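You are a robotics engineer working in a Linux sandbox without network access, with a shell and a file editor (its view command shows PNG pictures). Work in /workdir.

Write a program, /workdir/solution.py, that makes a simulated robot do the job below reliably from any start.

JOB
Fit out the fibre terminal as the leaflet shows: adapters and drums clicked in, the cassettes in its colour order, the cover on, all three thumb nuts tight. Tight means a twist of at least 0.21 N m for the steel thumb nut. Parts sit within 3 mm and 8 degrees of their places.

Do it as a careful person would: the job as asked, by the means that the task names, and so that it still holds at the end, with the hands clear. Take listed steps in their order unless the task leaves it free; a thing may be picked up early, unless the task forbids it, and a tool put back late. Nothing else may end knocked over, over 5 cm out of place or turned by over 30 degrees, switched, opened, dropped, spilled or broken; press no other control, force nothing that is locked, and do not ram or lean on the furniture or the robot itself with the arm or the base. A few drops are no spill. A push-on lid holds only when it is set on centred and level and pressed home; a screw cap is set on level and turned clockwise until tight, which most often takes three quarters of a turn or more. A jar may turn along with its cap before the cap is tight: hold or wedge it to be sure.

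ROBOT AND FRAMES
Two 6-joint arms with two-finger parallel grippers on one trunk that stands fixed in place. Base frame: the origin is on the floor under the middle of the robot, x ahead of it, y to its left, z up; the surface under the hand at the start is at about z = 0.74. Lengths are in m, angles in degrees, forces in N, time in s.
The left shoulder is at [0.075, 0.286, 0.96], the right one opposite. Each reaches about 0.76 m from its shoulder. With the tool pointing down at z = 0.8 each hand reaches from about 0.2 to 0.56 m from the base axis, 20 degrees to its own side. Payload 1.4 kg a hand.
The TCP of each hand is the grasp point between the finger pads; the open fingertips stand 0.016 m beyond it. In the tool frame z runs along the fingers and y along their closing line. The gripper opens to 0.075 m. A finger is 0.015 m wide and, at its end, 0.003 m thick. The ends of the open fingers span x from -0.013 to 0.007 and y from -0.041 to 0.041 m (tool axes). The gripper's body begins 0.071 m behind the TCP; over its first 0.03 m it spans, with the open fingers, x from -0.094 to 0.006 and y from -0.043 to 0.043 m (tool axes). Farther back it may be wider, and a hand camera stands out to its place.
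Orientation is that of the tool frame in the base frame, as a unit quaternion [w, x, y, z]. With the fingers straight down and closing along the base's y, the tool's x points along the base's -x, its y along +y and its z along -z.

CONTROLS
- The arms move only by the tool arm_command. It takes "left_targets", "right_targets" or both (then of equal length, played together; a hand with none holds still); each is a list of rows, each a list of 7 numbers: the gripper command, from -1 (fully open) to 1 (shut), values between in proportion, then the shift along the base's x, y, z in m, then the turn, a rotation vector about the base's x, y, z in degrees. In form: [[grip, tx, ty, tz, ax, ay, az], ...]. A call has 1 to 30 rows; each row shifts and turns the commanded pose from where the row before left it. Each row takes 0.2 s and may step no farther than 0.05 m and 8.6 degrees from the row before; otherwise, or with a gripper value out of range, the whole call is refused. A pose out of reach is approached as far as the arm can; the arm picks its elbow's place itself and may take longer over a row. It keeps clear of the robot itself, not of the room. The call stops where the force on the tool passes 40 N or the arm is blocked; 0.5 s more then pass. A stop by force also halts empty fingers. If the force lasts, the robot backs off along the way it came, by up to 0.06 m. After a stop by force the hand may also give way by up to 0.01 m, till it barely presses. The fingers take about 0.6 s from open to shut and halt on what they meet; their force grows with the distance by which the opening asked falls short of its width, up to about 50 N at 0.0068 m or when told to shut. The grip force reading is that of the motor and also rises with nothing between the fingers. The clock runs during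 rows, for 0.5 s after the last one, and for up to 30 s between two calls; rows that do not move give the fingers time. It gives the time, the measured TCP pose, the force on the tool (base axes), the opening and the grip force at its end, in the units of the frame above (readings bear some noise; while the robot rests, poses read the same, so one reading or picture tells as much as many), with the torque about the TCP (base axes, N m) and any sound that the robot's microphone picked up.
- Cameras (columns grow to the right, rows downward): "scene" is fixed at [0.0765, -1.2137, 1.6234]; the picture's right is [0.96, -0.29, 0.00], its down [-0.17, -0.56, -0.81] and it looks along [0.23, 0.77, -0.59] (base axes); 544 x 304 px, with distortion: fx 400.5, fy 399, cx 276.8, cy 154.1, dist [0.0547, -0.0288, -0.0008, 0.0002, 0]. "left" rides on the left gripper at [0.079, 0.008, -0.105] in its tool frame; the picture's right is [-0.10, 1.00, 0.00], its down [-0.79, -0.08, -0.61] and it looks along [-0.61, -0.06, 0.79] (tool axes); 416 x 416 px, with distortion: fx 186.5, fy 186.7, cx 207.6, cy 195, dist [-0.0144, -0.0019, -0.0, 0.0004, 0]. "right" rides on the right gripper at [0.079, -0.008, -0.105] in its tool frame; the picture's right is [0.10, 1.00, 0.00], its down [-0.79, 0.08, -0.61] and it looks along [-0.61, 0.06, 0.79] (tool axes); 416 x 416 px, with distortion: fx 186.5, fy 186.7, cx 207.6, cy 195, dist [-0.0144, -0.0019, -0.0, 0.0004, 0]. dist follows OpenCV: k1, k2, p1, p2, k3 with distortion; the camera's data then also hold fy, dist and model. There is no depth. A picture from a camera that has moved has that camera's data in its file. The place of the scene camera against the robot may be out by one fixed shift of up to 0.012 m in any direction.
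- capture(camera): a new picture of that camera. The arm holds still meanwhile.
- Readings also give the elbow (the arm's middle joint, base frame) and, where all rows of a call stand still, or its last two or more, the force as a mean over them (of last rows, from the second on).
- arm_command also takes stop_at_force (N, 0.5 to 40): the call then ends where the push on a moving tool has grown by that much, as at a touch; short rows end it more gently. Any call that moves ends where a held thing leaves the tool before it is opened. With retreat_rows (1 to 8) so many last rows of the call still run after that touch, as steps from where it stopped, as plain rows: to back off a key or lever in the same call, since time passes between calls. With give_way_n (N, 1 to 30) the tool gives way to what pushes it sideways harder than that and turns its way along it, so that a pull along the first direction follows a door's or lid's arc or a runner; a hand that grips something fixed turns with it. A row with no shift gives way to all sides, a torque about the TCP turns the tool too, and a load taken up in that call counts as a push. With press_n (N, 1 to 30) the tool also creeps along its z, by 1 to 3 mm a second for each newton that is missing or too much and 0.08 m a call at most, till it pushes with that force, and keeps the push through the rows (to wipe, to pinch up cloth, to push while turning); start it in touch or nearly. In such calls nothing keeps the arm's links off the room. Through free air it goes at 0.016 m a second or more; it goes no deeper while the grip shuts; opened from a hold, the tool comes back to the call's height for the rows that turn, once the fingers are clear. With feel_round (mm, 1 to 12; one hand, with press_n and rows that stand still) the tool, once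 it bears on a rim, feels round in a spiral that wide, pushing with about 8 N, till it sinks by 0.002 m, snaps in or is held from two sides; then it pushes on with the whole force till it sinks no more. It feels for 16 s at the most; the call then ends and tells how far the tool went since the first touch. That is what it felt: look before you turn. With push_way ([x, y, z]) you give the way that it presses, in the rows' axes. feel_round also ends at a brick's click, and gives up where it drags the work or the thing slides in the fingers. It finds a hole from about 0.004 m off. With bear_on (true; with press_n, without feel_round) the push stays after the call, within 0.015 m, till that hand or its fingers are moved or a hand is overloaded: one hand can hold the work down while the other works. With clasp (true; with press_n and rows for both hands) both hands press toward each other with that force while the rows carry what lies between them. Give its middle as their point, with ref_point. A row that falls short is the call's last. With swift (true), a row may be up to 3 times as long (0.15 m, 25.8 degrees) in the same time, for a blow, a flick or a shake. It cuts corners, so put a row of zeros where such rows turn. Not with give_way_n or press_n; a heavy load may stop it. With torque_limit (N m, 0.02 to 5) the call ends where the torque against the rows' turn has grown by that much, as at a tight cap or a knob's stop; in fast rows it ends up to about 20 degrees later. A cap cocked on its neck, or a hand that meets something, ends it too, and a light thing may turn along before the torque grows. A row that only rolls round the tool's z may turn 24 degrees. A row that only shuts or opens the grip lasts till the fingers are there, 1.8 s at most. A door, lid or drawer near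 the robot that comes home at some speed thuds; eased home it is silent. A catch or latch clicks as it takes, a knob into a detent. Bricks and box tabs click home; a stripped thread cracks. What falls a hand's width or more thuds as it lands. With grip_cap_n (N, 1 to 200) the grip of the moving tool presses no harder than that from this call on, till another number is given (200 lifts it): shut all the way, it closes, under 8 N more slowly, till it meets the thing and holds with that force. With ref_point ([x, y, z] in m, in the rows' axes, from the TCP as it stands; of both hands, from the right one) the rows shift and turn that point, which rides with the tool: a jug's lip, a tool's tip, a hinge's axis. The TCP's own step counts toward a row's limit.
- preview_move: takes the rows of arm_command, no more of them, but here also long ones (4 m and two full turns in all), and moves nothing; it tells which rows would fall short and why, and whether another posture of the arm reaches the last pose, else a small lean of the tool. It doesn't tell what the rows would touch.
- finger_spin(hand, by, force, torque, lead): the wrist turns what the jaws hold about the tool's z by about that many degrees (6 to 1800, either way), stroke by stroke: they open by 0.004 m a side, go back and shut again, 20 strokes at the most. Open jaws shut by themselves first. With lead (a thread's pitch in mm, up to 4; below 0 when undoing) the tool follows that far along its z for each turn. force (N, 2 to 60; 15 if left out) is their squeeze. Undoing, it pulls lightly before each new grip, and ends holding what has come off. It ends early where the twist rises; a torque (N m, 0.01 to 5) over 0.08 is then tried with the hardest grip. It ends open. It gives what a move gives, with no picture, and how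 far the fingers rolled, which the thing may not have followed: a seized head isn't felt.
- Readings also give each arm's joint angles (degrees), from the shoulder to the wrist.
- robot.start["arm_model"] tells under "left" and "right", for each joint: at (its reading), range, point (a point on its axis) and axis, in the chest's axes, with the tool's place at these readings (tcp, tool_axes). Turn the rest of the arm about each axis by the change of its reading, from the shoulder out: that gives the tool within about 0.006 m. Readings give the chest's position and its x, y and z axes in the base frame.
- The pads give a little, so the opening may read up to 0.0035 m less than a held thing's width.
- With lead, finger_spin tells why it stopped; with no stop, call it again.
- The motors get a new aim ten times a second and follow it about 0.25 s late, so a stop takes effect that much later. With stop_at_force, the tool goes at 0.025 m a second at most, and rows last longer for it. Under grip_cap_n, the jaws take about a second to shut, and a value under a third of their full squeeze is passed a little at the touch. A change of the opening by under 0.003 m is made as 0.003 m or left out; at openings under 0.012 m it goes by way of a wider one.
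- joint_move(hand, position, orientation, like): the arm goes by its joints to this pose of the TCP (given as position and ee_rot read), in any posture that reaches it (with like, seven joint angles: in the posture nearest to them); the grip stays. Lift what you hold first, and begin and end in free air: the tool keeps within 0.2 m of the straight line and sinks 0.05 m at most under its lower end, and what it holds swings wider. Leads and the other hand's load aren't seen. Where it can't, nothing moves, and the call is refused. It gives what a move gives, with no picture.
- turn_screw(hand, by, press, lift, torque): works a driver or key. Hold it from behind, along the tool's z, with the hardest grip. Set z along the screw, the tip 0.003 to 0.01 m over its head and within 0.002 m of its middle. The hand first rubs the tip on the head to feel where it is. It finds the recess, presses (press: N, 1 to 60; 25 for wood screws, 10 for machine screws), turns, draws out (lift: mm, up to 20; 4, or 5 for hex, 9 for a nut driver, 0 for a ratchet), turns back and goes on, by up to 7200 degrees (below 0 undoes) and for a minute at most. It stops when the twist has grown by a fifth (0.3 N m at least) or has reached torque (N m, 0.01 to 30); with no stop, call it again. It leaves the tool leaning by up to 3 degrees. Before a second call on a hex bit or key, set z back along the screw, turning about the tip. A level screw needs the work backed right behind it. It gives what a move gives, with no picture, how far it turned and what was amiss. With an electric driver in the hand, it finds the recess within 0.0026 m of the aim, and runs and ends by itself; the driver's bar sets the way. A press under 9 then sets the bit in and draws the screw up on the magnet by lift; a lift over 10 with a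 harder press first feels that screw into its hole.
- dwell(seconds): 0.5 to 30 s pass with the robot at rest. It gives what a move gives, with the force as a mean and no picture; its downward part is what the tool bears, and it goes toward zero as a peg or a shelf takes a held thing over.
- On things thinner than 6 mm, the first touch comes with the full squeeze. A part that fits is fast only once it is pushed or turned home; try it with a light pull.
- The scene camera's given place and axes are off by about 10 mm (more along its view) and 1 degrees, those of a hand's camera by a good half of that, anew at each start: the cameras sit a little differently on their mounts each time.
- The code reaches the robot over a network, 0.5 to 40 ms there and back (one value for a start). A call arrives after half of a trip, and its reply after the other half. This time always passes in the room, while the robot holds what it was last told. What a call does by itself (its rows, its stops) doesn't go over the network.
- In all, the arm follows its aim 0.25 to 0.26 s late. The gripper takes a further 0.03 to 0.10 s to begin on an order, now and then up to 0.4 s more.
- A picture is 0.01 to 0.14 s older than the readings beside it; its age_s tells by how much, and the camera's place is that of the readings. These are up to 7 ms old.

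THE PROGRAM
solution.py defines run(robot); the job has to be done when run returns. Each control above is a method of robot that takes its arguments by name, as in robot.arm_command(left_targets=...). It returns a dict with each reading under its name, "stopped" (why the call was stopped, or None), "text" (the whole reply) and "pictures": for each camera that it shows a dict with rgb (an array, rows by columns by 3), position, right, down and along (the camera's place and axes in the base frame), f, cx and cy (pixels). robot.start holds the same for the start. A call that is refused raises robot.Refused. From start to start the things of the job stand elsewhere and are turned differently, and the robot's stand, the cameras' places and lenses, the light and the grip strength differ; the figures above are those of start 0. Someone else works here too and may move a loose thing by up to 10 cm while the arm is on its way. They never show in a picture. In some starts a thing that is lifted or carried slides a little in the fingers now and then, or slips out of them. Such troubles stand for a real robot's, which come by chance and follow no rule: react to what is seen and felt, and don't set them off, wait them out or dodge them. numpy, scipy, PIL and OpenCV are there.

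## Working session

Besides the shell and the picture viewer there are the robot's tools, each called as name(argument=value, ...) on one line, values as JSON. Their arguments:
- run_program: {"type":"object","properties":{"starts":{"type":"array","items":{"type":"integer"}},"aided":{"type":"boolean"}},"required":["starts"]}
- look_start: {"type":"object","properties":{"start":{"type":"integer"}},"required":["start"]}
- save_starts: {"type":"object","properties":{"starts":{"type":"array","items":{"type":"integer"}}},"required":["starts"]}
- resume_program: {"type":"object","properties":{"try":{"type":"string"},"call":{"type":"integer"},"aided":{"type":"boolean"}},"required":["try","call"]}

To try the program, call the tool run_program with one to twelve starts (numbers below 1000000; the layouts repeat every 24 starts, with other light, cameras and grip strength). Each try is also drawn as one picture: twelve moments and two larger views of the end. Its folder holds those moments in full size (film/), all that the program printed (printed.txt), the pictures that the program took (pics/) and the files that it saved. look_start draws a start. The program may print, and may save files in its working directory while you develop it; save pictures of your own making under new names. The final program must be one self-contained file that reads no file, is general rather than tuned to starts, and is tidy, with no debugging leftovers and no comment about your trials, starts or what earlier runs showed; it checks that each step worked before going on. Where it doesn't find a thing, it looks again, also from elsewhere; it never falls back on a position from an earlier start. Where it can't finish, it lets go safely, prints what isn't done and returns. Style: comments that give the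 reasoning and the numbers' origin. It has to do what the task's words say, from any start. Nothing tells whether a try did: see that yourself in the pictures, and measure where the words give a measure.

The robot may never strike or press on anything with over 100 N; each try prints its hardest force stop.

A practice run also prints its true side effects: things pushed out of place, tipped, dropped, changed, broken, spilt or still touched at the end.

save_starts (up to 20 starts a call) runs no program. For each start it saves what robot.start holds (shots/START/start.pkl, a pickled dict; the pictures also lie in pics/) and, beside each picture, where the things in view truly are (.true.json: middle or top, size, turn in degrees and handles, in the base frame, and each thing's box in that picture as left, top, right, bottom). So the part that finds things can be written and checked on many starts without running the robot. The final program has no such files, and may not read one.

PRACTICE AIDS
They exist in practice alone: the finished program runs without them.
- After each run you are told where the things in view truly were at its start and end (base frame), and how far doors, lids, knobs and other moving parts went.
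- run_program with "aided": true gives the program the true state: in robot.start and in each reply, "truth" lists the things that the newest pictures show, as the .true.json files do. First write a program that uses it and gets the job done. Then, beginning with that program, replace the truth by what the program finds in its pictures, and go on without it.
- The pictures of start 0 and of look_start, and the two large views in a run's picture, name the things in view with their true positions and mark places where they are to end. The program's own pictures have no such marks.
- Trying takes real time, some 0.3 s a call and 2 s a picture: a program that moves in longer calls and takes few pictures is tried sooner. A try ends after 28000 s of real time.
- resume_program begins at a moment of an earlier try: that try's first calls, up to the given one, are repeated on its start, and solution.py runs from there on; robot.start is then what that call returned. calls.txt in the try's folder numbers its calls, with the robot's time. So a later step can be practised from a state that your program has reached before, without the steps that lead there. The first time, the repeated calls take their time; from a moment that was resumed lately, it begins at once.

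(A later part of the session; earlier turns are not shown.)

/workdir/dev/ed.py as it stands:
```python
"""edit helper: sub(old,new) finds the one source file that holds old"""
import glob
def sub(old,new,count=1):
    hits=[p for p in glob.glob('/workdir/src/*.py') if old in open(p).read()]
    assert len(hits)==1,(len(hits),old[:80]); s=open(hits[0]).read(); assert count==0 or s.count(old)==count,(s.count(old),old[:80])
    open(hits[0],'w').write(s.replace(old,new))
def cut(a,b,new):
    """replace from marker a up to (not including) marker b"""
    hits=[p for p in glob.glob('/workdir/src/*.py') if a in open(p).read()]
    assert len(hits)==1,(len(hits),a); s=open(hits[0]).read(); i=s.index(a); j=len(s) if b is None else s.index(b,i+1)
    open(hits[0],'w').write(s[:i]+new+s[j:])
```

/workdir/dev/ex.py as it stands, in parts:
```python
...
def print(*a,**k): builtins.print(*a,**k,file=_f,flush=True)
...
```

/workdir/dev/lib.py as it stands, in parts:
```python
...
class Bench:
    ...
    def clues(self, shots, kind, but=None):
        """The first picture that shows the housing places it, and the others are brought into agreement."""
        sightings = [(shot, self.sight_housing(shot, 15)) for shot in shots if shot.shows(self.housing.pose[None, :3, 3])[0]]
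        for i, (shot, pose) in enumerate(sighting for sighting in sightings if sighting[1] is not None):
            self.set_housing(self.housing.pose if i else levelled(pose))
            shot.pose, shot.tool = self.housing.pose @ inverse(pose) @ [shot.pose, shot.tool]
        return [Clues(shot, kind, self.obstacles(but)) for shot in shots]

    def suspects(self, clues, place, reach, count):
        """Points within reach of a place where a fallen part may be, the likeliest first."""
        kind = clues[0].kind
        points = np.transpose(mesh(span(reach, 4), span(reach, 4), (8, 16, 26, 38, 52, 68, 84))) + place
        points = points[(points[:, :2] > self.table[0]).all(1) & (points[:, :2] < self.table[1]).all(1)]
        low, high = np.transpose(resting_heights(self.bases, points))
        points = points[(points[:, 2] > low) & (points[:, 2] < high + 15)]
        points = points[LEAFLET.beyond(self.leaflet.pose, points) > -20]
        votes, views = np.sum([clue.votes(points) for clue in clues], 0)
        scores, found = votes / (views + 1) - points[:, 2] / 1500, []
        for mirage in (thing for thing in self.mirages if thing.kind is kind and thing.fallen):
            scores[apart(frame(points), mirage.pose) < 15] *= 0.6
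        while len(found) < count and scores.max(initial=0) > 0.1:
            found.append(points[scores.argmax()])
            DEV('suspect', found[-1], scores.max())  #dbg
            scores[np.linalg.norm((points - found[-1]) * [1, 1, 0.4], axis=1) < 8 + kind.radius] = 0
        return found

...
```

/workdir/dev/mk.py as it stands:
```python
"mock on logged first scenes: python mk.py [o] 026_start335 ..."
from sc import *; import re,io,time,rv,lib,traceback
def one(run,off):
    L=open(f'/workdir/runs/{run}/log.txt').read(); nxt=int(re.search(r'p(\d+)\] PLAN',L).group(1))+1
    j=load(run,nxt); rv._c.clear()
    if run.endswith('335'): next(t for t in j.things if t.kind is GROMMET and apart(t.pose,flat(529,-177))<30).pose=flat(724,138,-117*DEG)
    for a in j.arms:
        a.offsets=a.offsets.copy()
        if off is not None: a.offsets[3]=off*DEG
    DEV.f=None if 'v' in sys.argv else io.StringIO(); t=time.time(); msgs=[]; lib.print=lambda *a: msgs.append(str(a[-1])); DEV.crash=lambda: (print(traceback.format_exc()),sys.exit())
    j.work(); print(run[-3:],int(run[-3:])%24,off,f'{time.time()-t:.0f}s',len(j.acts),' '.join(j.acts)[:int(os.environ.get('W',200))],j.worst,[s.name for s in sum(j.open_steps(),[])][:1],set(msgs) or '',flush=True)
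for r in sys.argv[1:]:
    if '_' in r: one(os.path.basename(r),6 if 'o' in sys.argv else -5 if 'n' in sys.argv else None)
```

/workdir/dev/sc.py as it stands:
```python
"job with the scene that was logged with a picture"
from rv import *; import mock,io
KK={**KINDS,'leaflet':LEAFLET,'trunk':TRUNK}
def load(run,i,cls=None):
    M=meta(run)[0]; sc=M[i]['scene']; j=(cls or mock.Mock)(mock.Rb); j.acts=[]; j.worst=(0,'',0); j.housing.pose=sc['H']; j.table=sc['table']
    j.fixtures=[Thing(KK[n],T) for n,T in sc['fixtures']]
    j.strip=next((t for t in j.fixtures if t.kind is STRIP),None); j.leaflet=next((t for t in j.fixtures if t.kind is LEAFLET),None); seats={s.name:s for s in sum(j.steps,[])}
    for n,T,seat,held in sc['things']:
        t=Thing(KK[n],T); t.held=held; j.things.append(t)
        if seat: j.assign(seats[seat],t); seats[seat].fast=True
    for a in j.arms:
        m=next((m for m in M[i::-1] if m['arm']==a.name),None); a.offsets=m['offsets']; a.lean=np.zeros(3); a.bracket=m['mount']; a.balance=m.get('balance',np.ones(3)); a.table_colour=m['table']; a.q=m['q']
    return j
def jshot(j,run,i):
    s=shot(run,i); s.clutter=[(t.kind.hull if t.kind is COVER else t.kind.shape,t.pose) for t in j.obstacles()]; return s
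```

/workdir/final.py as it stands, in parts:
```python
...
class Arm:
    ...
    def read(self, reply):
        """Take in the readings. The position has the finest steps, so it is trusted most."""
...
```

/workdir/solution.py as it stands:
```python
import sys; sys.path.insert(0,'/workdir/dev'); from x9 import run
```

```bash
cd /workdir; sed -n 40,135p src/d_vision.py; sed -n '/^def spot/,/^class Clues/p' src/d_vision.py
```

```text
        if self._image is None:
            # A channel that has run over may be as bright as the others.
            image = (self.rgb * self.arm.balance).astype(np.float32)
            full = np.repeat(image.max(2, keepdims=True), 3, 2)
            if self.reddened:  # red then follows from the other two, as it does for the table and for yellow
                step = cv2.GaussianBlur(image[..., 1] - image[..., 2], (0, 0), 1)
                full[..., 0] = np.maximum(image[..., 0], image[..., 1] + np.minimum(0.6 * step, 3.3 * step))
            self._image = cv2.GaussianBlur(np.where(self.rgb > 250, full, image), (0, 0), 0.6)
        return self._image

    def ground(self):
        """Logarithms of the colours on the near part of the table, where no known thing hides it."""
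        points = patch(np.arange(300, 760, 8), span(560, 8), 0)
        points = points[np.linalg.norm(points - self.pose[:3, 3], axis=1) < 2 * self.pose[2, 3]]
        u, v = self.pixels(points[self.shows(points, self.clutter)]).astype(int).T
        return np.log(self.image[v, u] + 10)

    def white_balance(self):
        """Gains that undo the camera's colour cast. The table is the bluest of the large surfaces."""
        light = self.ground()
        light = light[light[:, 1] > np.median(light[:, 1]) - 0.4]
        order = np.argsort(light[:, 2] - light[:, 0])
        table = np.median(light[order[int(0.65 * len(order)):int(0.9 * len(order))]], 0)
        # Where the table's red runs over, its shaded parts tell how much that is.
        r, g, b = (np.log(np.exp(light) - 9) - np.log(np.exp(table) - 9)).T
        shaded = (abs(b - g) < 0.04) & (r < -0.03)
        if np.exp(table[0]) > 258 and shaded.any():
            table[0] += np.median((r - g)[shaded])
        gains = (TABLE_COLOUR - 10) / (np.exp(table) - 10)
        return gains / gains.prod() ** (1 / 3)

    @property
    def fingers(self):
        """Mask of the pixels that the hand itself takes up."""
        if self._fingers is None:
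            mask = np.zeros(self.rgb.shape[:2], np.uint8)
            for piece in hand_pieces(self.opening):
                corners = np.clip(self.pixels(apply(self.tool, piece)), -2000, 2000)
                cv2.fillConvexPoly(mask, cv2.convexHull((corners * 8).astype(np.int32)), 1, shift=3)
            self._fingers = cv2.dilate(mask, np.ones((3, 3))) > 0
        return self._fingers

    @property
    def grain(self):
        """Edge normals as complex numbers of twice their angle, of size near 1 at a clear edge."""
        if self._grain is None:
            gx, gy = (cv2.Sobel(self.image, -1, *d, scale=1 / 8) for d in ((1, 0), (0, 1)))
            xx, yy, xy = (cv2.GaussianBlur(g.mean(2), (0, 0), 0.5) for g in (gx * gx, gy * gy, gx * gy))
            faint = 4.0  # grey levels a pixel; the grain of a bare surface stays below it
            self._grain = (xx - yy + 2j * xy) / (xx + yy + faint ** 2) * ~self.fingers
        return self._grain

    @property
    def colours(self):
        """Masks of the colours, judged against the blue of the table to undo cast and exposure.

        The limits part the clusters that the parts' pixels form, from full glare to shade.
        """
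        if self._colours is None:
            light, ground = np.log(self.image + 10), self.ground()
            r, g, b = ground.T
            table = ground[(b - r > 0.06) & (b - r < 0.35) & (abs(2 * g - r - b - 0.09) < 0.1) & (g > 4.4)]
            if len(table) > 150:
                self.arm.table_colour = np.median(table[table[:, 1] >= np.percentile(table[:, 1], 40)], 0)
            r, g, b = np.moveaxis(light - self.arm.table_colour, -1, 0)
            cool, lime, bright = b - r, g - (r + b) / 2, (r + g + b) / 3
            warm = cool < -0.32
            green = ~warm & (lime > 0.09 + 0.3 * np.maximum(cool, 0))
            blue = ~green & (cool > 0.03) & ((lime < 0.12 * cool - 0.045) | (cool > 0.5))
            R, G, B = np.moveaxis(np.exp(light - self.arm.table_colour) * TABLE_COLOUR, -1, 0)
            yellow = warm & (G - B > 0.62 * (R - B)) & (bright > 0.1 + 0.6 * cool)
            red, dull = (cool < -0.38) & ~yellow, bright < 0.45 * cool - 0.03
            plain = ~green & ~blue & (cool > -0.38)
            either = self.reddened & warm & (self.rgb[..., 0] > 250)  # without their red, these look like yellow
            self._colours = dict(
                green=green | either, blue=blue, yellow=yellow, orange=red & ~dull | either, brown=red & dull,
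                black=plain & (bright < np.where(cool < -0.06, -0.28, -0.6)),
                pale=plain & ~yellow & (cool < -0.09) & (bright > -0.28),
                table=plain & (cool > -0.08) & (bright > -0.45))
            self._colours.update(steel=self._colours["pale"], warm=warm, plain=plain, grey=plain & (cool < -0.07),
                                 light=plain & (cool < -0.07) & (bright > -0.6))
        return self._colours

    def pixels(self, points):
        local = (points - self.pose[:3, 3]) @ self.pose[:3, :3]
        depth = np.maximum(local[..., 2], 1.0)
        x, y = local[..., 0] / depth, local[..., 1] / depth
        r = np.minimum(x * x + y * y, 4)
        k1, k2, p1, p2 = self.lens[:4]
        gain = 1 + k1 * r + k2 * r * r
        u = x * gain + 2 * p1 * x * y + p2 * (r + 2 * x * x)
        v = y * gain + 2 * p2 * x * y + p1 * (r + 2 * y * y)
        return np.stack([u, v], -1) * self.focal + self.centre

    def plan_view(self, xs, ys, z):
        """The picture laid on a level grid, and where the grid is in free view."""
def spot(shot, kind, z, others=()):
    """Poses at the height z where the picture shows the kind's colours, with their matches."""
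    colour, points = kind.marks[0]
    middle = points.mean(0)
    size = np.sqrt(np.prod(np.ptp(points[:, :2], axis=0) + 4))
    reach = span(max(1.3 * shot.pose[2, 3], 280), 2)
    xs, ys = (shot.pose[i, 3] + reach for i in (0, 1))
    grid = np.stack(np.broadcast_arrays(xs[:, None], ys, z + middle[2]), -1)
    mask = shot.sample(shot.pixels(grid), shot.colours[colour].astype(np.float32)) * shot.shows(grid)
    blobs = cv2.GaussianBlur(mask, (0, 0), size / 7) - 0.8 * cv2.GaussianBlur(mask, (0, 0), size / 3.5)
    peaks = np.argwhere((blobs == cv2.dilate(blobs, np.ones((9, 9)))) & (blobs > 0.2))
    found = []
    for i, j in sorted(peaks, key=lambda peak: -blobs[tuple(peak)])[:2 * kind.count + 8 + 40 * shot.reddened]:
        turns = [0] if kind.round else span(175, 7) if kind is COVER else span(85, 15)
        step = max(3, size / 10)
        poses = around(flat(xs[i], ys[j], 0, z), span(max(3 * step, 11), step), turns) @ frame(-middle * [1, 1, 0])
        pose, match = best_painted(shot, kind, poses)
        if match > 0.2:
            poses = around(pose, span(step, step / 3), [0] if kind.round else span(12, 3))
            pose = best_painted(shot, kind, poses)[0]
            match, seen = (value[0] for value in paint_match(shot, kind, pose[None], others))
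            # What is half hidden, as behind the housing, has to match better.
            found += [(match, pose)] if match > (0.35 if seen > 1 else 0.6 if seen > 0.55 else 1) else []
    found.sort(key=lambda spot: -spot[0])
    return [spot for i, spot in enumerate(found) if all(apart(spot[1], p) > 1.4 * kind.radius for _, p in found[:i])]


# ------------------------------------------------------------ fallen parts

class Clues:
```

```bash
cd /workdir/dev; cat > /tmp/e.py <<'E'
from ed import *
sub("""        points = points[(points[:, :2] > self.table[0]).all(1) & (points[:, :2] < self.table[1]).all(1)]
""","""        # From afar, the grey floor beyond the table's edges looks like steel.
        points = points[np.minimum(points[:, :2] - self.table[0], self.table[1] - points[:, :2]).min(1) > (reach - 140) / 14]
""")
E
PYTHONPATH=.:$PYTHONPATH python /tmp/e.py; ../build; cat > /tmp/t.py <<'E'
from sc import *; import re,rv,time
j=load('031_start363',34,Job); DEV.f=io.StringIO(); shots=[jshot(j,'031_start363',i) for i in range(34,46)]
print(j.table, DEV.xyw(j.leaflet.pose)); print(np.array(j.suspects(j.clues(shots,NUT),np.r_[np.mean(j.table,0),0],640,10)).tolist()); print([l.split(']')[-1] for l in DEV.f.getvalue().splitlines() if 'suspect' in l])
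print([(t.kind.name[:8],*DEV.xyw(t.pose)[:2].tolist()) for t in j.things])
E
export OMP_NUM_THREADS=1; PYTHONPATH=.:$PYTHONPATH python /tmp/t.py
```

```text
[[np.int64(258), np.int64(-614)], [np.int64(898), np.int64(583)]] [ 738 -137  -92    0    0]
[[334.0, 40.5, 16.0], [534.0, -363.5, 38.0], [330.0, 76.5, 8.0], [534.0, -395.5, 38.0], [474.0, 376.5, 8.0], [474.0, 408.5, 16.0], [746.0, 436.5, 8.0], [322.0, 280.5, 8.0], [514.0, -375.5, 52.0], [638.0, 240.5, 8.0]]
[' 0.33', ' 0.32', ' 0.31', ' 0.3', ' 0.3', ' 0.3', ' 0.29', ' 0.27', ' 0.27', ' 0.26']
[('cover', 483, -309), ('splitter', 415, 214), ('blue cas', 691, 177), ('orange c', 610, 198), ('green ca', 508, 257), ('brown ca', 709, 403), ('green ad', 335, 184), ('green ad', 324, 277), ('green ad', 332, 40), ('green ad', 333, 91), ('blue ada', 333, 131), ('drum', 269, 141), ('drum', 467, 393), ('capsule', 485, -504), ('grommet', 307, -389), ('grommet', 325, -342), ('grommet', 334, -503), ('thumb nu', 310, -17), ('thumb nu', 322, -125)]
```

```bash
cd /workdir; cp /tmp/stub7.py solution.py 2>/dev/null || echo "import sys; sys.path.insert(0,'/workdir/dev'); from x7 import run" > solution.py; cat solution.py; python -m pyflakes final.py 2>&1 | head; python -c "
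import ast,sys; ast.parse(open('final.py').read()); print('ok')"; cd dev; export OMP_NUM_THREADS=1; python mk.py 030_start378; df -h /workdir | tail -1
```

```text
import sys; sys.path.insert(0,'/workdir/dev'); from x7 import run
python3.13: No module named pyflakes
ok
378 18 None 6s 6 s:grada s:grcas r:brcas s:drdru s:thnut s:thnut (5.9, 'orange cassette', 28) [] 
/dev/vda        252G  2.3G   79G   3% /
```

run_program(starts=[384,385,386,387,388,389,390,391,392,393,394,395], aided=true)

```text
start 384: the program ran to its end; ended at 2138 s after 1413 calls; force stops 0; side effects: none; picture: runs/032_start384/film.png
truly, at the start (base frame, m): terminal housing middle [0.488, -0.126, 0.777], turned -92.0 degrees; splitter cartridge middle [0.274, 0.298, 0.746], turned -131.0 degrees; blue splice cassette middle [0.378, 0.112, 0.744], turned -78.0 degrees; orange splice cassette middle [0.603, 0.083, 0.744], turned -146.0 degrees; green splice cassette middle [0.406, 0.239, 0.744], turned -73.0 degrees; brown splice cassette middle [0.537, 0.223, 0.744], turned -63.0 degrees; desiccant capsule middle [0.259, -0.522, 0.755], turned -138.0 degrees; cable grommet middle [0.296, -0.338, 0.751], turned 178.0 degrees; cable grommet middle [0.354, -0.348, 0.751], turned 82.0 degrees; cable grommet middle [0.271, -0.285, 0.751], turned -99.0 degrees; clear cover middle [0.511, -0.419, 0.768], turned -94.0 degrees; single adapter middle [0.295, 0.033, 0.753], turned -90.0 degrees; twin adapter middle [0.294, 0.134, 0.753], turned -102.0 degrees; twin adapter middle [0.295, 0.078, 0.753], turned -90.0 degrees; twin adapter middle [0.295, -0.008, 0.753], turned -90.0 degrees; twin adapter middle [0.327, -0.141, 0.745], turned -104.0 degrees
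truly, at the end (base frame, m): terminal housing middle [0.482, -0.143, 0.777], turned -97.0 degrees; splitter cartridge middle [0.521, -0.21, 0.756], turned -97.0 degrees; blue splice cassette middle [0.536, -0.094, 0.748], turned -98.0 degrees; orange splice cassette middle [0.536, -0.094, 0.757], turned -98.0 degrees; green splice cassette middle [0.536, -0.094, 0.766], turned 82.0 degrees; brown splice cassette middle [0.536, -0.094, 0.775], turned 83.0 degrees; desiccant capsule middle [0.474, -0.141, 0.759], turned -69.0 degrees; cable grommet middle [0.38, -0.129, 0.763], turned -97.0 degrees; cable grommet middle [0.389, -0.06, 0.763], turned -97.0 degrees; cable grommet middle [0.371, -0.199, 0.763], turned 83.0 degrees; clear cover middle [0.482, -0.141, 0.802], turned 83.0 degrees; single adapter middle [0.438, -0.06, 0.763], turned -97.0 degrees; twin adapter middle [0.419, -0.205, 0.763], turned -97.0 degrees; twin adapter middle [0.434, -0.091, 0.763], turned -97.0 degrees; twin adapter middle [0.429, -0.129, 0.763], turned -97.0 degrees; twin adapter middle [0.424, -0.167, 0.763], turned -97.0 degrees
2138 []

start 385: the program ran to its end; ended at 2508 s after 1594 calls; force stops 0; side effects: none; picture: runs/032_start385/film.png
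truly, at the start (base frame, m): terminal housing middle [0.555, -0.015, 0.777], turned -90.0 degrees; splitter cartridge middle [0.432, 0.301, 0.746], turned -176.0 degrees; blue splice cassette middle [0.55, 0.314, 0.744], turned -94.0 degrees; orange splice cassette middle [0.683, 0.215, 0.744], turned -87.0 degrees; green splice cassette middle [0.527, 0.19, 0.744], turned 90.0 degrees; brown splice cassette middle [0.662, 0.385, 0.744], turned -54.0 degrees; desiccant capsule middle [0.374, -0.285, 0.755], turned 34.0 degrees; cable grommet middle [0.447, -0.329, 0.751], turned 121.0 degrees; cable grommet middle [0.402, -0.4, 0.751], turned -132.0 degrees; cable grommet middle [0.425, -0.258, 0.751], turned -126.0 degrees; clear cover middle [0.598, -0.361, 0.768], turned -85.0 degrees; single adapter middle [0.451, 0.18, 0.745], turned -87.0 degrees; twin adapter middle [0.398, 0.237, 0.753], turned -93.0 degrees; twin adapter middle [0.395, 0.178, 0.753], turned -90.0 degrees; twin adapter middle [0.395, 0.092, 0.753], turned -90.0 degrees; twin adapter middle [0.395, 0.041, 0.753], turned -90.0 degrees
truly, at the end (base frame, m): terminal housing middle [0.526, -0.041, 0.777], turned 89.0 degrees; splitter cartridge middle [0.48, 0.021, 0.756], turned -91.0 degrees; blue splice cassette middle [0.477, -0.095, 0.748], turned -91.0 degrees; orange splice cassette middle [0.477, -0.095, 0.757], turned 89.0 degrees; green splice cassette middle [0.477, -0.095, 0.766], turned -91.0 degrees; brown splice cassette middle [0.477, -0.095, 0.775], turned -91.0 degrees; desiccant capsule middle [0.534, -0.042, 0.759], turned 38.0 degrees; cable grommet middle [0.629, -0.043, 0.763], turned -91.0 degrees; cable grommet middle [0.63, 0.027, 0.763], turned -90.0 degrees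; cable grommet middle [0.628, -0.113, 0.763], turned -91.0 degrees; clear cover middle [0.526, -0.041, 0.802], turned 89.0 degrees; single adapter middle [0.579, -0.118, 0.763], turned 89.0 degrees; twin adapter middle [0.581, -0.049, 0.763], turned 89.0 degrees; twin adapter middle [0.58, -0.087, 0.763], turned 89.0 degrees; twin adapter middle [0.581, -0.011, 0.763], turned 89.0 degrees; twin adapter middle [0.582, 0.027, 0.763], turned 89.0 degrees
2508 []

start 386: the program ran to its end; ended at 2565 s after 1651 calls; force stops 0; side effects: none; picture: runs/032_start386/film.png
truly, at the start (base frame, m): terminal housing middle [0.576, 0.001, 0.777], turned 4.0 degrees; splitter cartridge middle [0.484, 0.17, 0.746], turned 164.0 degrees; blue splice cassette middle [0.418, 0.478, 0.744], turned 24.0 degrees; orange splice cassette middle [0.578, 0.21, 0.744], turned -86.0 degrees; green splice cassette middle [0.706, 0.362, 0.744], turned -101.0 degrees; brown splice cassette middle [0.597, 0.4, 0.744], turned -63.0 degrees; desiccant capsule middle [0.416, -0.462, 0.755], turned 35.0 degrees; cable grommet middle [0.438, -0.326, 0.751], turned -125.0 degrees; cable grommet middle [0.508, -0.447, 0.751], turned 82.0 degrees; cable grommet middle [0.361, -0.212, 0.751], turned -90.0 degrees; clear cover middle [0.593, -0.268, 0.768], turned -86.0 degrees; single adapter middle [0.395, 0.183, 0.753], turned -90.0 degrees; twin adapter middle [0.467, 0.281, 0.745], turned -80.0 degrees; twin adapter middle [0.395, 0.249, 0.753], turned -87.0 degrees; twin adapter middle [0.395, 0.142, 0.753], turned -90.0 degrees; twin adapter middle [0.388, 0.079, 0.753], turned -109.0 degrees
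truly, at the end (base frame, m): terminal housing middle [0.535, 0.069, 0.777], turned 76.0 degrees; splitter cartridge middle [0.505, 0.14, 0.756], turned -104.0 degrees; blue splice cassette middle [0.475, 0.028, 0.748], turned 76.0 degrees; orange splice cassette middle [0.475, 0.027, 0.757], turned 76.0 degrees; green splice cassette middle [0.475, 0.028, 0.766], turned -104.0 degrees; brown splice cassette middle [0.475, 0.027, 0.775], turned 75.0 degrees; desiccant capsule middle [0.542, 0.067, 0.759], turned 50.0 degrees; cable grommet middle [0.617, -0.025, 0.763], turned -105.0 degrees; cable grommet middle [0.652, 0.111, 0.763], turned -104.0 degrees; cable grommet middle [0.635, 0.043, 0.763], turned -104.0 degrees; clear cover middle [0.534, 0.068, 0.802], turned 76.0 degrees; single adapter middle [0.569, -0.018, 0.763], turned -104.0 degrees; twin adapter middle [0.596, 0.086, 0.763], turned 75.0 degrees; twin adapter middle [0.605, 0.123, 0.763], turned 75.0 degrees; twin adapter middle [0.586, 0.049, 0.763], turned -105.0 degrees; twin adapter middle [0.577, 0.012, 0.763], turned -105.0 degrees
2565 []

start 387: the program ran to its end; ended at 2980 s after 1747 calls; force stops 0; side effects: none; picture: runs/032_start387/film.png
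truly, at the start (base frame, m): terminal housing middle [0.512, -0.018, 0.777], turned -86.0 degrees; splitter cartridge middle [0.424, 0.214, 0.746], turned 100.0 degrees; blue splice cassette middle [0.704, 0.18, 0.744], turned 94.0 degrees; orange splice cassette middle [0.618, 0.199, 0.744], turned 74.0 degrees; green splice cassette middle [0.517, 0.259, 0.744], turned -89.0 degrees; brown splice cassette middle [0.717, 0.404, 0.744], turned 58.0 degrees; desiccant capsule middle [0.5, -0.503, 0.755], turned -166.0 degrees; cable grommet middle [0.323, -0.388, 0.751], turned 11.0 degrees; cable grommet middle [0.351, -0.502, 0.751], turned -155.0 degrees; cable grommet middle [0.342, -0.34, 0.751], turned -130.0 degrees; clear cover middle [0.498, -0.307, 0.768], turned -89.0 degrees; single adapter middle [0.345, 0.133, 0.753], turned -90.0 degrees; twin adapter middle [0.337, 0.275, 0.749], turned -66.0 degrees; twin adapter middle [0.344, 0.185, 0.753], turned -100.0 degrees; twin adapter middle [0.345, 0.092, 0.753], turned -90.0 degrees; twin adapter middle [0.345, 0.041, 0.753], turned -90.0 degrees
truly, at the end (base frame, m): terminal housing middle [0.466, 0.017, 0.777], turned -87.0 degrees; splitter cartridge middle [0.517, -0.043, 0.756], turned -87.0 degrees; blue splice cassette middle [0.51, 0.075, 0.748], turned 93.0 degrees; orange splice cassette middle [0.51, 0.075, 0.757], turned 93.0 degrees; green splice cassette middle [0.51, 0.075, 0.766], turned -87.0 degrees; brown splice cassette middle [0.51, 0.075, 0.775], turned -87.0 degrees; desiccant capsule middle [0.459, 0.016, 0.759], turned -88.0 degrees; cable grommet middle [0.364, 0.011, 0.763], turned 93.0 degrees; cable grommet middle [0.367, -0.059, 0.763], turned -87.0 degrees;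 cable grommet middle [0.359, 0.081, 0.763], turned -87.0 degrees; clear cover middle [0.467, 0.018, 0.802], turned 93.0 degrees; single adapter middle [0.407, 0.09, 0.763], turned -87.0 degrees; twin adapter middle [0.415, -0.056, 0.763], turned 93.0 degrees; twin adapter middle [0.413, -0.018, 0.763], turned -87.0 degrees; twin adapter middle [0.411, 0.02, 0.763], turned -87.0 degrees; twin adapter middle [0.409, 0.058, 0.763], turned -88.0 degrees
2980 []

start 388: the program ran to its end; ended at 2479 s after 1607 calls; force stops 0; side effects: none; picture: runs/032_start388/film.png
truly, at the start (base frame, m): terminal housing middle [0.529, -0.012, 0.777], turned -90.0 degrees; splitter cartridge middle [0.513, 0.28, 0.746], turned -53.0 degrees; blue splice cassette middle [0.372, 0.399, 0.744], turned 12.0 degrees; orange splice cassette middle [0.61, 0.215, 0.744], turned -82.0 degrees; green splice cassette middle [0.502, 0.185, 0.744], turned 178.0 degrees; brown splice cassette middle [0.646, 0.503, 0.744], turned 174.0 degrees; desiccant capsule middle [0.383, -0.309, 0.755], turned 19.0 degrees; cable grommet middle [0.326, -0.153, 0.751], turned -5.0 degrees; cable grommet middle [0.338, -0.195, 0.751], turned 39.0 degrees; cable grommet middle [0.398, -0.432, 0.751], turned -83.0 degrees; clear cover middle [0.586, -0.362, 0.768], turned 85.0 degrees; single adapter middle [0.341, 0.189, 0.753], turned -87.0 degrees; twin adapter middle [0.335, 0.322, 0.749], turned -76.0 degrees; twin adapter middle [0.413, 0.289, 0.745], turned -96.0 degrees; twin adapter middle [0.4, 0.223, 0.745], turned -94.0 degrees; twin adapter middle [0.348, 0.116, 0.753], turned -82.0 degrees
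truly, at the end (base frame, m): terminal housing middle [0.469, -0.013, 0.777], turned -48.0 degrees; splitter cartridge middle [0.545, -0.028, 0.756], turned -49.0 degrees; blue splice cassette middle [0.467, 0.06, 0.748], turned -49.0 degrees; orange splice cassette middle [0.468, 0.059, 0.757], turned -48.0 degrees; green splice cassette middle [0.468, 0.059, 0.766], turned 132.0 degrees; brown splice cassette middle [0.467, 0.058, 0.775], turned 132.0 degrees; desiccant capsule middle [0.462, -0.018, 0.759], turned 60.0 degrees; cable grommet middle [0.438, -0.134, 0.763], turned -48.0 degrees; cable grommet middle [0.391, -0.081, 0.763], turned 132.0 degrees; cable grommet middle [0.345, -0.029, 0.763], turned 132.0 degrees; clear cover middle [0.468, -0.013, 0.802], turned -48.0 degrees; single adapter middle [0.377, 0.007, 0.763], turned -48.0 degrees; twin adapter middle [0.474, -0.102, 0.763], turned -49.0 degrees; twin adapter middle [0.448, -0.073, 0.763], turned 132.0 degrees; twin adapter middle [0.423, -0.045, 0.763], turned -48.0 degrees; twin adapter middle [0.398, -0.016, 0.763], turned -48.0 degrees
2479 []

start 389: the program ran to its end; ended at 2235 s after 1406 calls; force stops 0; side effects: none; picture: runs/032_start389/film.png
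truly, at the start (base frame, m): terminal housing middle [0.523, -0.073, 0.777], turned -93.0 degrees; splitter cartridge middle [0.442, 0.158, 0.746], turned -119.0 degrees; blue splice cassette middle [0.512, 0.448, 0.744], turned -103.0 degrees; orange splice cassette middle [0.609, 0.201, 0.744], turned -98.0 degrees; green splice cassette middle [0.53, 0.16, 0.744], turned -91.0 degrees; brown splice cassette middle [0.734, 0.305, 0.744], turned -58.0 degrees; desiccant capsule middle [0.37, -0.353, 0.755], turned 146.0 degrees; cable grommet middle [0.482, -0.286, 0.751], turned -4.0 degrees; cable grommet middle [0.318, -0.292, 0.751], turned -12.0 degrees; cable grommet middle [0.363, -0.534, 0.751], turned 72.0 degrees; clear cover middle [0.561, -0.481, 0.768], turned 163.0 degrees; single adapter middle [0.345, 0.083, 0.753], turned -90.0 degrees; twin adapter middle [0.346, 0.186, 0.753], turned -93.0 degrees; twin adapter middle [0.345, 0.128, 0.753], turned -90.0 degrees; twin adapter middle [0.345, 0.042, 0.753], turned -90.0 degrees; twin adapter middle [0.341, -0.117, 0.745], turned -118.0 degrees
truly, at the end (base frame, m): terminal housing middle [0.465, -0.123, 0.777], turned -94.0 degrees; splitter cartridge middle [0.508, -0.188, 0.756], turned -94.0 degrees; blue splice cassette middle [0.517, -0.072, 0.748], turned 86.0 degrees; orange splice cassette middle [0.516, -0.071, 0.757], turned -94.0 degrees; green splice cassette middle [0.516, -0.071, 0.766], turned -94.0 degrees; brown splice cassette middle [0.515, -0.072, 0.775], turned -94.0 degrees; desiccant capsule middle [0.457, -0.123, 0.759], turned 172.0 degrees; cable grommet middle [0.367, -0.047, 0.763], turned 86.0 degrees; cable grommet middle [0.363, -0.116, 0.763], turned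 86.0 degrees; cable grommet middle [0.358, -0.186, 0.763], turned -94.0 degrees; clear cover middle [0.464, -0.123, 0.802], turned -94.0 degrees; single adapter middle [0.416, -0.044, 0.763], turned -94.0 degrees; twin adapter middle [0.406, -0.189, 0.763], turned -94.0 degrees; twin adapter middle [0.408, -0.151, 0.763], turned -94.0 degrees; twin adapter middle [0.411, -0.113, 0.763], turned -94.0 degrees; twin adapter middle [0.414, -0.075, 0.763], turned -94.0 degrees
2235 []

start 390: the program did not end by itself; ended at 1590 s after 1112 calls; force stops 0; side effects: none; picture: runs/032_start390/film.png
truly, at the start (base frame, m): terminal housing middle [0.575, 0.018, 0.777], turned -91.0 degrees; splitter cartridge middle [0.489, 0.228, 0.746], turned -82.0 degrees; blue splice cassette middle [0.388, 0.362, 0.744], turned 75.0 degrees; orange splice cassette middle [0.639, 0.221, 0.744], turned -154.0 degrees; green splice cassette middle [0.753, 0.394, 0.744], turned 103.0 degrees; brown splice cassette middle [0.632, 0.358, 0.744], turned 68.0 degrees; desiccant capsule middle [0.448, -0.344, 0.755], turned 82.0 degrees; cable grommet middle [0.357, -0.077, 0.751], turned -102.0 degrees; cable grommet middle [0.411, -0.185, 0.751], turned 25.0 degrees; cable grommet middle [0.355, -0.316, 0.751], turned -94.0 degrees; clear cover middle [0.605, -0.34, 0.768], turned -96.0 degrees; single adapter middle [0.395, 0.133, 0.753], turned -90.0 degrees; twin adapter middle [0.399, 0.263, 0.752], turned -87.0 degrees; twin adapter middle [0.403, 0.192, 0.753], turned -90.0 degrees; twin adapter middle [0.395, 0.092, 0.753], turned -90.0 degrees; twin adapter middle [0.426, -0.034, 0.745], turned -80.0 degrees
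truly, at the end (base frame, m): terminal housing middle [0.517, 0.299, 0.777], turned -82.0 degrees; splitter cartridge middle [0.572, 0.244, 0.756], turned 98.0 degrees; orange splice cassette middle [0.555, 0.359, 0.757], turned 98.0 degrees; green splice cassette middle [0.556, 0.36, 0.766], turned 98.0 degrees; brown splice cassette middle [0.556, 0.36, 0.775], turned -82.0 degrees; cable grommet middle [0.357, -0.077, 0.751], turned -102.0 degrees; cable grommet middle [0.411, -0.185, 0.751], turned 25.0 degrees; cable grommet middle [0.355, -0.316, 0.751], turned -94.0 degrees; clear cover middle [0.605, -0.34, 0.768], turned -96.0 degrees; slack drum middle [0.67, 0.274, 0.751], turned -135.0 degrees; steel thumb nut middle [0.556, 0.36, 0.787], turned 59.0 degrees; steel thumb nut middle [0.346, -0.187, 0.747], turned 125.0 degrees; steel thumb nut middle [0.432, -0.471, 0.747], turned 32.0 degrees; leaflet middle [0.888, -0.016, 0.873], turned -88.0 degrees

start 391: the program ran to its end; ended at 3028 s after 1950 calls; force stops 0; side effects: none; picture: runs/032_start391/film.png
truly, at the start (base frame, m): terminal housing middle [0.632, -0.079, 0.777], turned -91.0 degrees; splitter cartridge middle [0.478, 0.294, 0.746], turned 83.0 degrees; blue splice cassette middle [0.622, 0.303, 0.744], turned -144.0 degrees; orange splice cassette middle [0.764, 0.349, 0.744], turned 76.0 degrees; green splice cassette middle [0.634, 0.411, 0.744], turned 166.0 degrees; brown splice cassette middle [0.62, 0.136, 0.744], turned -90.0 degrees; desiccant capsule middle [0.409, -0.324, 0.755], turned -45.0 degrees; cable grommet middle [0.418, -0.188, 0.751], turned -143.0 degrees; cable grommet middle [0.427, -0.422, 0.751], turned -16.0 degrees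; cable grommet middle [0.462, -0.194, 0.751], turned 98.0 degrees; clear cover middle [0.653, -0.37, 0.768], turned -90.0 degrees; single adapter middle [0.446, 0.086, 0.753], turned -87.0 degrees; twin adapter middle [0.512, 0.187, 0.745], turned -79.0 degrees; twin adapter middle [0.45, 0.137, 0.753], turned -90.0 degrees; twin adapter middle [0.445, 0.042, 0.753], turned -90.0 degrees; twin adapter middle [0.445, -0.009, 0.753], turned -90.0 degrees
truly, at the end (base frame, m): terminal housing middle [0.503, 0.367, 0.777], turned -97.0 degrees; splitter cartridge middle [0.543, 0.299, 0.756], turned -97.0 degrees; blue splice cassette middle [0.556, 0.415, 0.748], turned 83.0 degrees; orange splice cassette middle [0.556, 0.415, 0.757], turned -97.0 degrees; green splice cassette middle [0.556, 0.415, 0.766], turned 83.0 degrees; brown splice cassette middle [0.557, 0.416, 0.775], turned -97.0 degrees; desiccant capsule middle [0.495, 0.367, 0.759], turned 157.0 degrees; cable grommet middle [0.409, 0.448, 0.763], turned -97.0 degrees; clear cover middle [0.503, 0.367, 0.802], turned 83.0 degrees; single adapter middle [0.458, 0.448, 0.763], turned -97.0 degrees; twin adapter middle [0.45, 0.379, 0.763], turned 84.0 degrees; twin adapter middle [0.445, 0.342, 0.763], turned 83.0 degrees; twin adapter middle [0.454, 0.417, 0.763], turned -98.0 degrees; twin adapter middle [0.441, 0.304, 0.763], turned 83.0 degrees; slack drum middle [0.488, 0.306, 0.755], turned -173.0 degrees; slack drum middle [0.503, 0.429, 0.755], turned -147.0 degrees
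3028 []

start 392: the program ran to its end; ended at 2081 s after 1288 calls; force stops 0; side effects: none; picture: runs/032_start392/film.png
truly, at the start (base frame, m): terminal housing middle [0.505, 0.035, 0.777], turned -90.0 degrees; splitter cartridge middle [0.375, 0.363, 0.746], turned 65.0 degrees; blue splice cassette middle [0.402, 0.516, 0.744], turned 93.0 degrees; orange splice cassette middle [0.572, 0.304, 0.744], turned -36.0 degrees; green splice cassette middle [0.429, 0.24, 0.744], turned 108.0 degrees; brown splice cassette middle [0.643, 0.513, 0.744], turned -161.0 degrees; desiccant capsule middle [0.36, -0.451, 0.755], turned 73.0 degrees; cable grommet middle [0.643, -0.138, 0.751], turned -138.0 degrees; cable grommet middle [0.303, -0.072, 0.751], turned -80.0 degrees; cable grommet middle [0.341, -0.322, 0.751], turned -13.0 degrees; clear cover middle [0.526, -0.331, 0.768], turned 1.0 degrees; single adapter middle [0.345, 0.183, 0.753], turned -90.0 degrees; twin adapter middle [0.345, 0.279, 0.753], turned -90.0 degrees; twin adapter middle [0.345, 0.228, 0.753], turned -90.0 degrees; twin adapter middle [0.345, 0.142, 0.753], turned -90.0 degrees; twin adapter middle [0.352, 0.041, 0.745], turned -83.0 degrees
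truly, at the end (base frame, m): terminal housing middle [0.459, 0.035, 0.777], turned -92.0 degrees; splitter cartridge middle [0.504, -0.028, 0.756], turned -91.0 degrees; blue splice cassette middle [0.507, 0.088, 0.748], turned -92.0 degrees; orange splice cassette middle [0.508, 0.088, 0.757], turned -92.0 degrees; green splice cassette middle [0.507, 0.088, 0.766], turned 88.0 degrees; brown splice cassette middle [0.506, 0.088, 0.775], turned 88.0 degrees; desiccant capsule middle [0.451, 0.035, 0.759], turned 132.0 degrees; cable grommet middle [0.353, -0.032, 0.763], turned -92.0 degrees; cable grommet middle [0.358, 0.107, 0.763], turned -92.0 degrees; cable grommet middle [0.355, 0.037, 0.763], turned 88.0 degrees; clear cover middle [0.458, 0.034, 0.802], turned 88.0 degrees; single adapter middle [0.406, 0.112, 0.763], turned -92.0 degrees; twin adapter middle [0.402, -0.033, 0.763], turned -92.0 degrees; twin adapter middle [0.403, 0.005, 0.763], turned -92.0 degrees; twin adapter middle [0.404, 0.043, 0.763], turned -92.0 degrees; twin adapter middle [0.405, 0.081, 0.763], turned -92.0 degrees
2081 []

start 393: the program ran to its end; ended at 2705 s after 1650 calls; force stops 0; side effects: none; picture: runs/032_start393/film.png
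truly, at the start (base frame, m): terminal housing middle [0.578, -0.007, 0.777], turned 90.0 degrees; splitter cartridge middle [0.475, 0.2, 0.746], turned -129.0 degrees; blue splice cassette middle [0.515, 0.482, 0.744], turned 72.0 degrees; orange splice cassette middle [0.679, 0.2, 0.744], turned -91.0 degrees; green splice cassette middle [0.591, 0.212, 0.744], turned -94.0 degrees; brown splice cassette middle [0.732, 0.406, 0.744], turned 110.0 degrees; desiccant capsule middle [0.359, -0.35, 0.755], turned -152.0 degrees; cable grommet middle [0.381, -0.431, 0.751], turned 33.0 degrees; cable grommet middle [0.406, -0.351, 0.751], turned 68.0 degrees; cable grommet middle [0.366, -0.172, 0.751], turned -139.0 degrees; clear cover middle [0.58, -0.376, 0.768], turned 72.0 degrees; single adapter middle [0.395, 0.133, 0.753], turned -90.0 degrees; twin adapter middle [0.394, 0.233, 0.753], turned -94.0 degrees; twin adapter middle [0.395, 0.178, 0.753], turned -90.0 degrees; twin adapter middle [0.395, 0.092, 0.753], turned -90.0 degrees; twin adapter middle [0.395, 0.041, 0.753], turned -90.0 degrees
truly, at the end (base frame, m): terminal housing middle [0.532, -0.018, 0.777], turned 83.0 degrees; splitter cartridge middle [0.493, 0.05, 0.756], turned -97.0 degrees; blue splice cassette middle [0.478, -0.066, 0.748], turned 83.0 degrees; orange splice cassette middle [0.478, -0.066, 0.757], turned -98.0 degrees; green splice cassette middle [0.478, -0.066, 0.766], turned 82.0 degrees; brown splice cassette middle [0.478, -0.066, 0.775], turned 82.0 degrees; desiccant capsule middle [0.54, -0.019, 0.759], turned -129.0 degrees; cable grommet middle [0.625, -0.101, 0.763], turned 83.0 degrees; cable grommet middle [0.634, -0.031, 0.763], turned 83.0 degrees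; cable grommet middle [0.644, 0.038, 0.763], turned -97.0 degrees; clear cover middle [0.532, -0.017, 0.802], turned 83.0 degrees; single adapter middle [0.577, -0.1, 0.763], turned -97.0 degrees; twin adapter middle [0.596, 0.044, 0.763], turned 82.0 degrees; twin adapter middle [0.591, 0.006, 0.763], turned -97.0 degrees; twin adapter middle [0.586, -0.031, 0.763], turned -97.0 degrees; twin adapter middle [0.581, -0.069, 0.763], turned -97.0 degrees
2705 []

start 394: the program ran to its end; ended at 2270 s after 1458 calls; force stops 0; side effects: none; picture: runs/032_start394/film.png
truly, at the start (base frame, m): terminal housing middle [0.561, 0.003, 0.777], turned -85.0 degrees; splitter cartridge middle [0.416, 0.382, 0.746], turned -117.0 degrees; blue splice cassette middle [0.526, 0.429, 0.744], turned 105.0 degrees; orange splice cassette middle [0.641, 0.261, 0.744], turned -82.0 degrees; green splice cassette middle [0.527, 0.297, 0.744], turned 4.0 degrees; brown splice cassette middle [0.672, 0.464, 0.744], turned 49.0 degrees; desiccant capsule middle [0.368, 0.0, 0.755], turned -63.0 degrees; cable grommet middle [0.446, -0.362, 0.751], turned 148.0 degrees; cable grommet middle [0.382, -0.335, 0.751], turned -77.0 degrees; cable grommet middle [0.378, -0.174, 0.751], turned -124.0 degrees; clear cover middle [0.714, -0.321, 0.768], turned 178.0 degrees; single adapter middle [0.395, 0.183, 0.753], turned -90.0 degrees; twin adapter middle [0.396, 0.293, 0.753], turned -95.0 degrees; twin adapter middle [0.395, 0.228, 0.753], turned -90.0 degrees; twin adapter middle [0.395, 0.141, 0.753], turned -89.0 degrees; twin adapter middle [0.395, 0.057, 0.752], turned -92.0 degrees
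truly, at the end (base frame, m): terminal housing middle [0.493, -0.082, 0.777], turned -64.0 degrees; splitter cartridge middle [0.563, -0.117, 0.756], turned 116.0 degrees; blue splice cassette middle [0.51, -0.012, 0.748], turned -64.0 degrees; orange splice cassette middle [0.511, -0.012, 0.757], turned 116.0 degrees; green splice cassette middle [0.51, -0.012, 0.766], turned -64.0 degrees; brown splice cassette middle [0.511, -0.013, 0.775], turned -63.0 degrees; desiccant capsule middle [0.486, -0.086, 0.759], turned -140.0 degrees; cable grommet middle [0.369, -0.065, 0.763], turned -64.0 degrees; cable grommet middle [0.431, -0.191, 0.763], turned -64.0 degrees; cable grommet middle [0.4, -0.128, 0.763], turned 116.0 degrees; clear cover middle [0.493, -0.083, 0.802], turned -64.0 degrees; single adapter middle [0.41, -0.038, 0.763], turned -64.0 degrees; twin adapter middle [0.458, -0.135, 0.763], turned 116.0 degrees; twin adapter middle [0.424, -0.067, 0.763], turned 116.0 degrees; twin adapter middle [0.441, -0.101, 0.763], turned -64.0 degrees; twin adapter middle [0.474, -0.169, 0.763], turned 116.0 degrees
2270 []

start 395: the program ran to its end; ended at 2293 s after 1491 calls; force stops 0; side effects: none; picture: runs/032_start395/film.png
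truly, at the start (base frame, m): terminal housing middle [0.591, -0.058, 0.777], turned -81.0 degrees; splitter cartridge middle [0.381, 0.298, 0.746], turned -5.0 degrees; blue splice cassette middle [0.573, 0.296, 0.744], turned -99.0 degrees; orange splice cassette middle [0.769, 0.252, 0.744], turned 1.0 degrees; green splice cassette middle [0.556, 0.159, 0.744], turned -91.0 degrees; brown splice cassette middle [0.752, 0.37, 0.744], turned -105.0 degrees; desiccant capsule middle [0.414, -0.39, 0.755], turned -172.0 degrees; cable grommet middle [0.411, -0.234, 0.751], turned -165.0 degrees; cable grommet middle [0.443, -0.48, 0.751], turned 48.0 degrees; cable grommet middle [0.447, -0.341, 0.751], turned 155.0 degrees; clear cover middle [0.599, -0.392, 0.768], turned -90.0 degrees; single adapter middle [0.391, 0.14, 0.753], turned -88.0 degrees; twin adapter middle [0.388, 0.213, 0.752], turned -82.0 degrees; twin adapter middle [0.477, 0.128, 0.745], turned -65.0 degrees; twin adapter middle [0.395, 0.042, 0.753], turned -90.0 degrees; twin adapter middle [0.4, -0.02, 0.753], turned -80.0 degrees
truly, at the end (base frame, m): terminal housing middle [0.515, -0.019, 0.777], turned -90.0 degrees; splitter cartridge middle [0.562, -0.082, 0.756], turned -90.0 degrees; blue splice cassette middle [0.563, 0.035, 0.748], turned 89.0 degrees; orange splice cassette middle [0.562, 0.035, 0.757], turned -90.0 degrees; green splice cassette middle [0.563, 0.035, 0.766], turned -90.0 degrees; brown splice cassette middle [0.562, 0.036, 0.775], turned 89.0 degrees; desiccant capsule middle [0.507, -0.019, 0.759], turned -137.0 degrees; cable grommet middle [0.412, 0.051, 0.763], turned 90.0 degrees; cable grommet middle [0.411, -0.088, 0.763], turned -90.0 degrees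; cable grommet middle [0.411, -0.019, 0.763], turned 90.0 degrees; clear cover middle [0.515, -0.019, 0.802], turned -91.0 degrees; single adapter middle [0.461, 0.057, 0.763], turned -90.0 degrees; twin adapter middle [0.46, -0.012, 0.763], turned 90.0 degrees; twin adapter middle [0.46, 0.026, 0.763], turned -91.0 degrees; twin adapter middle [0.459, -0.088, 0.763], turned 90.0 degrees; twin adapter middle [0.46, -0.05, 0.763], turned 90.0 degrees
2293 []
```

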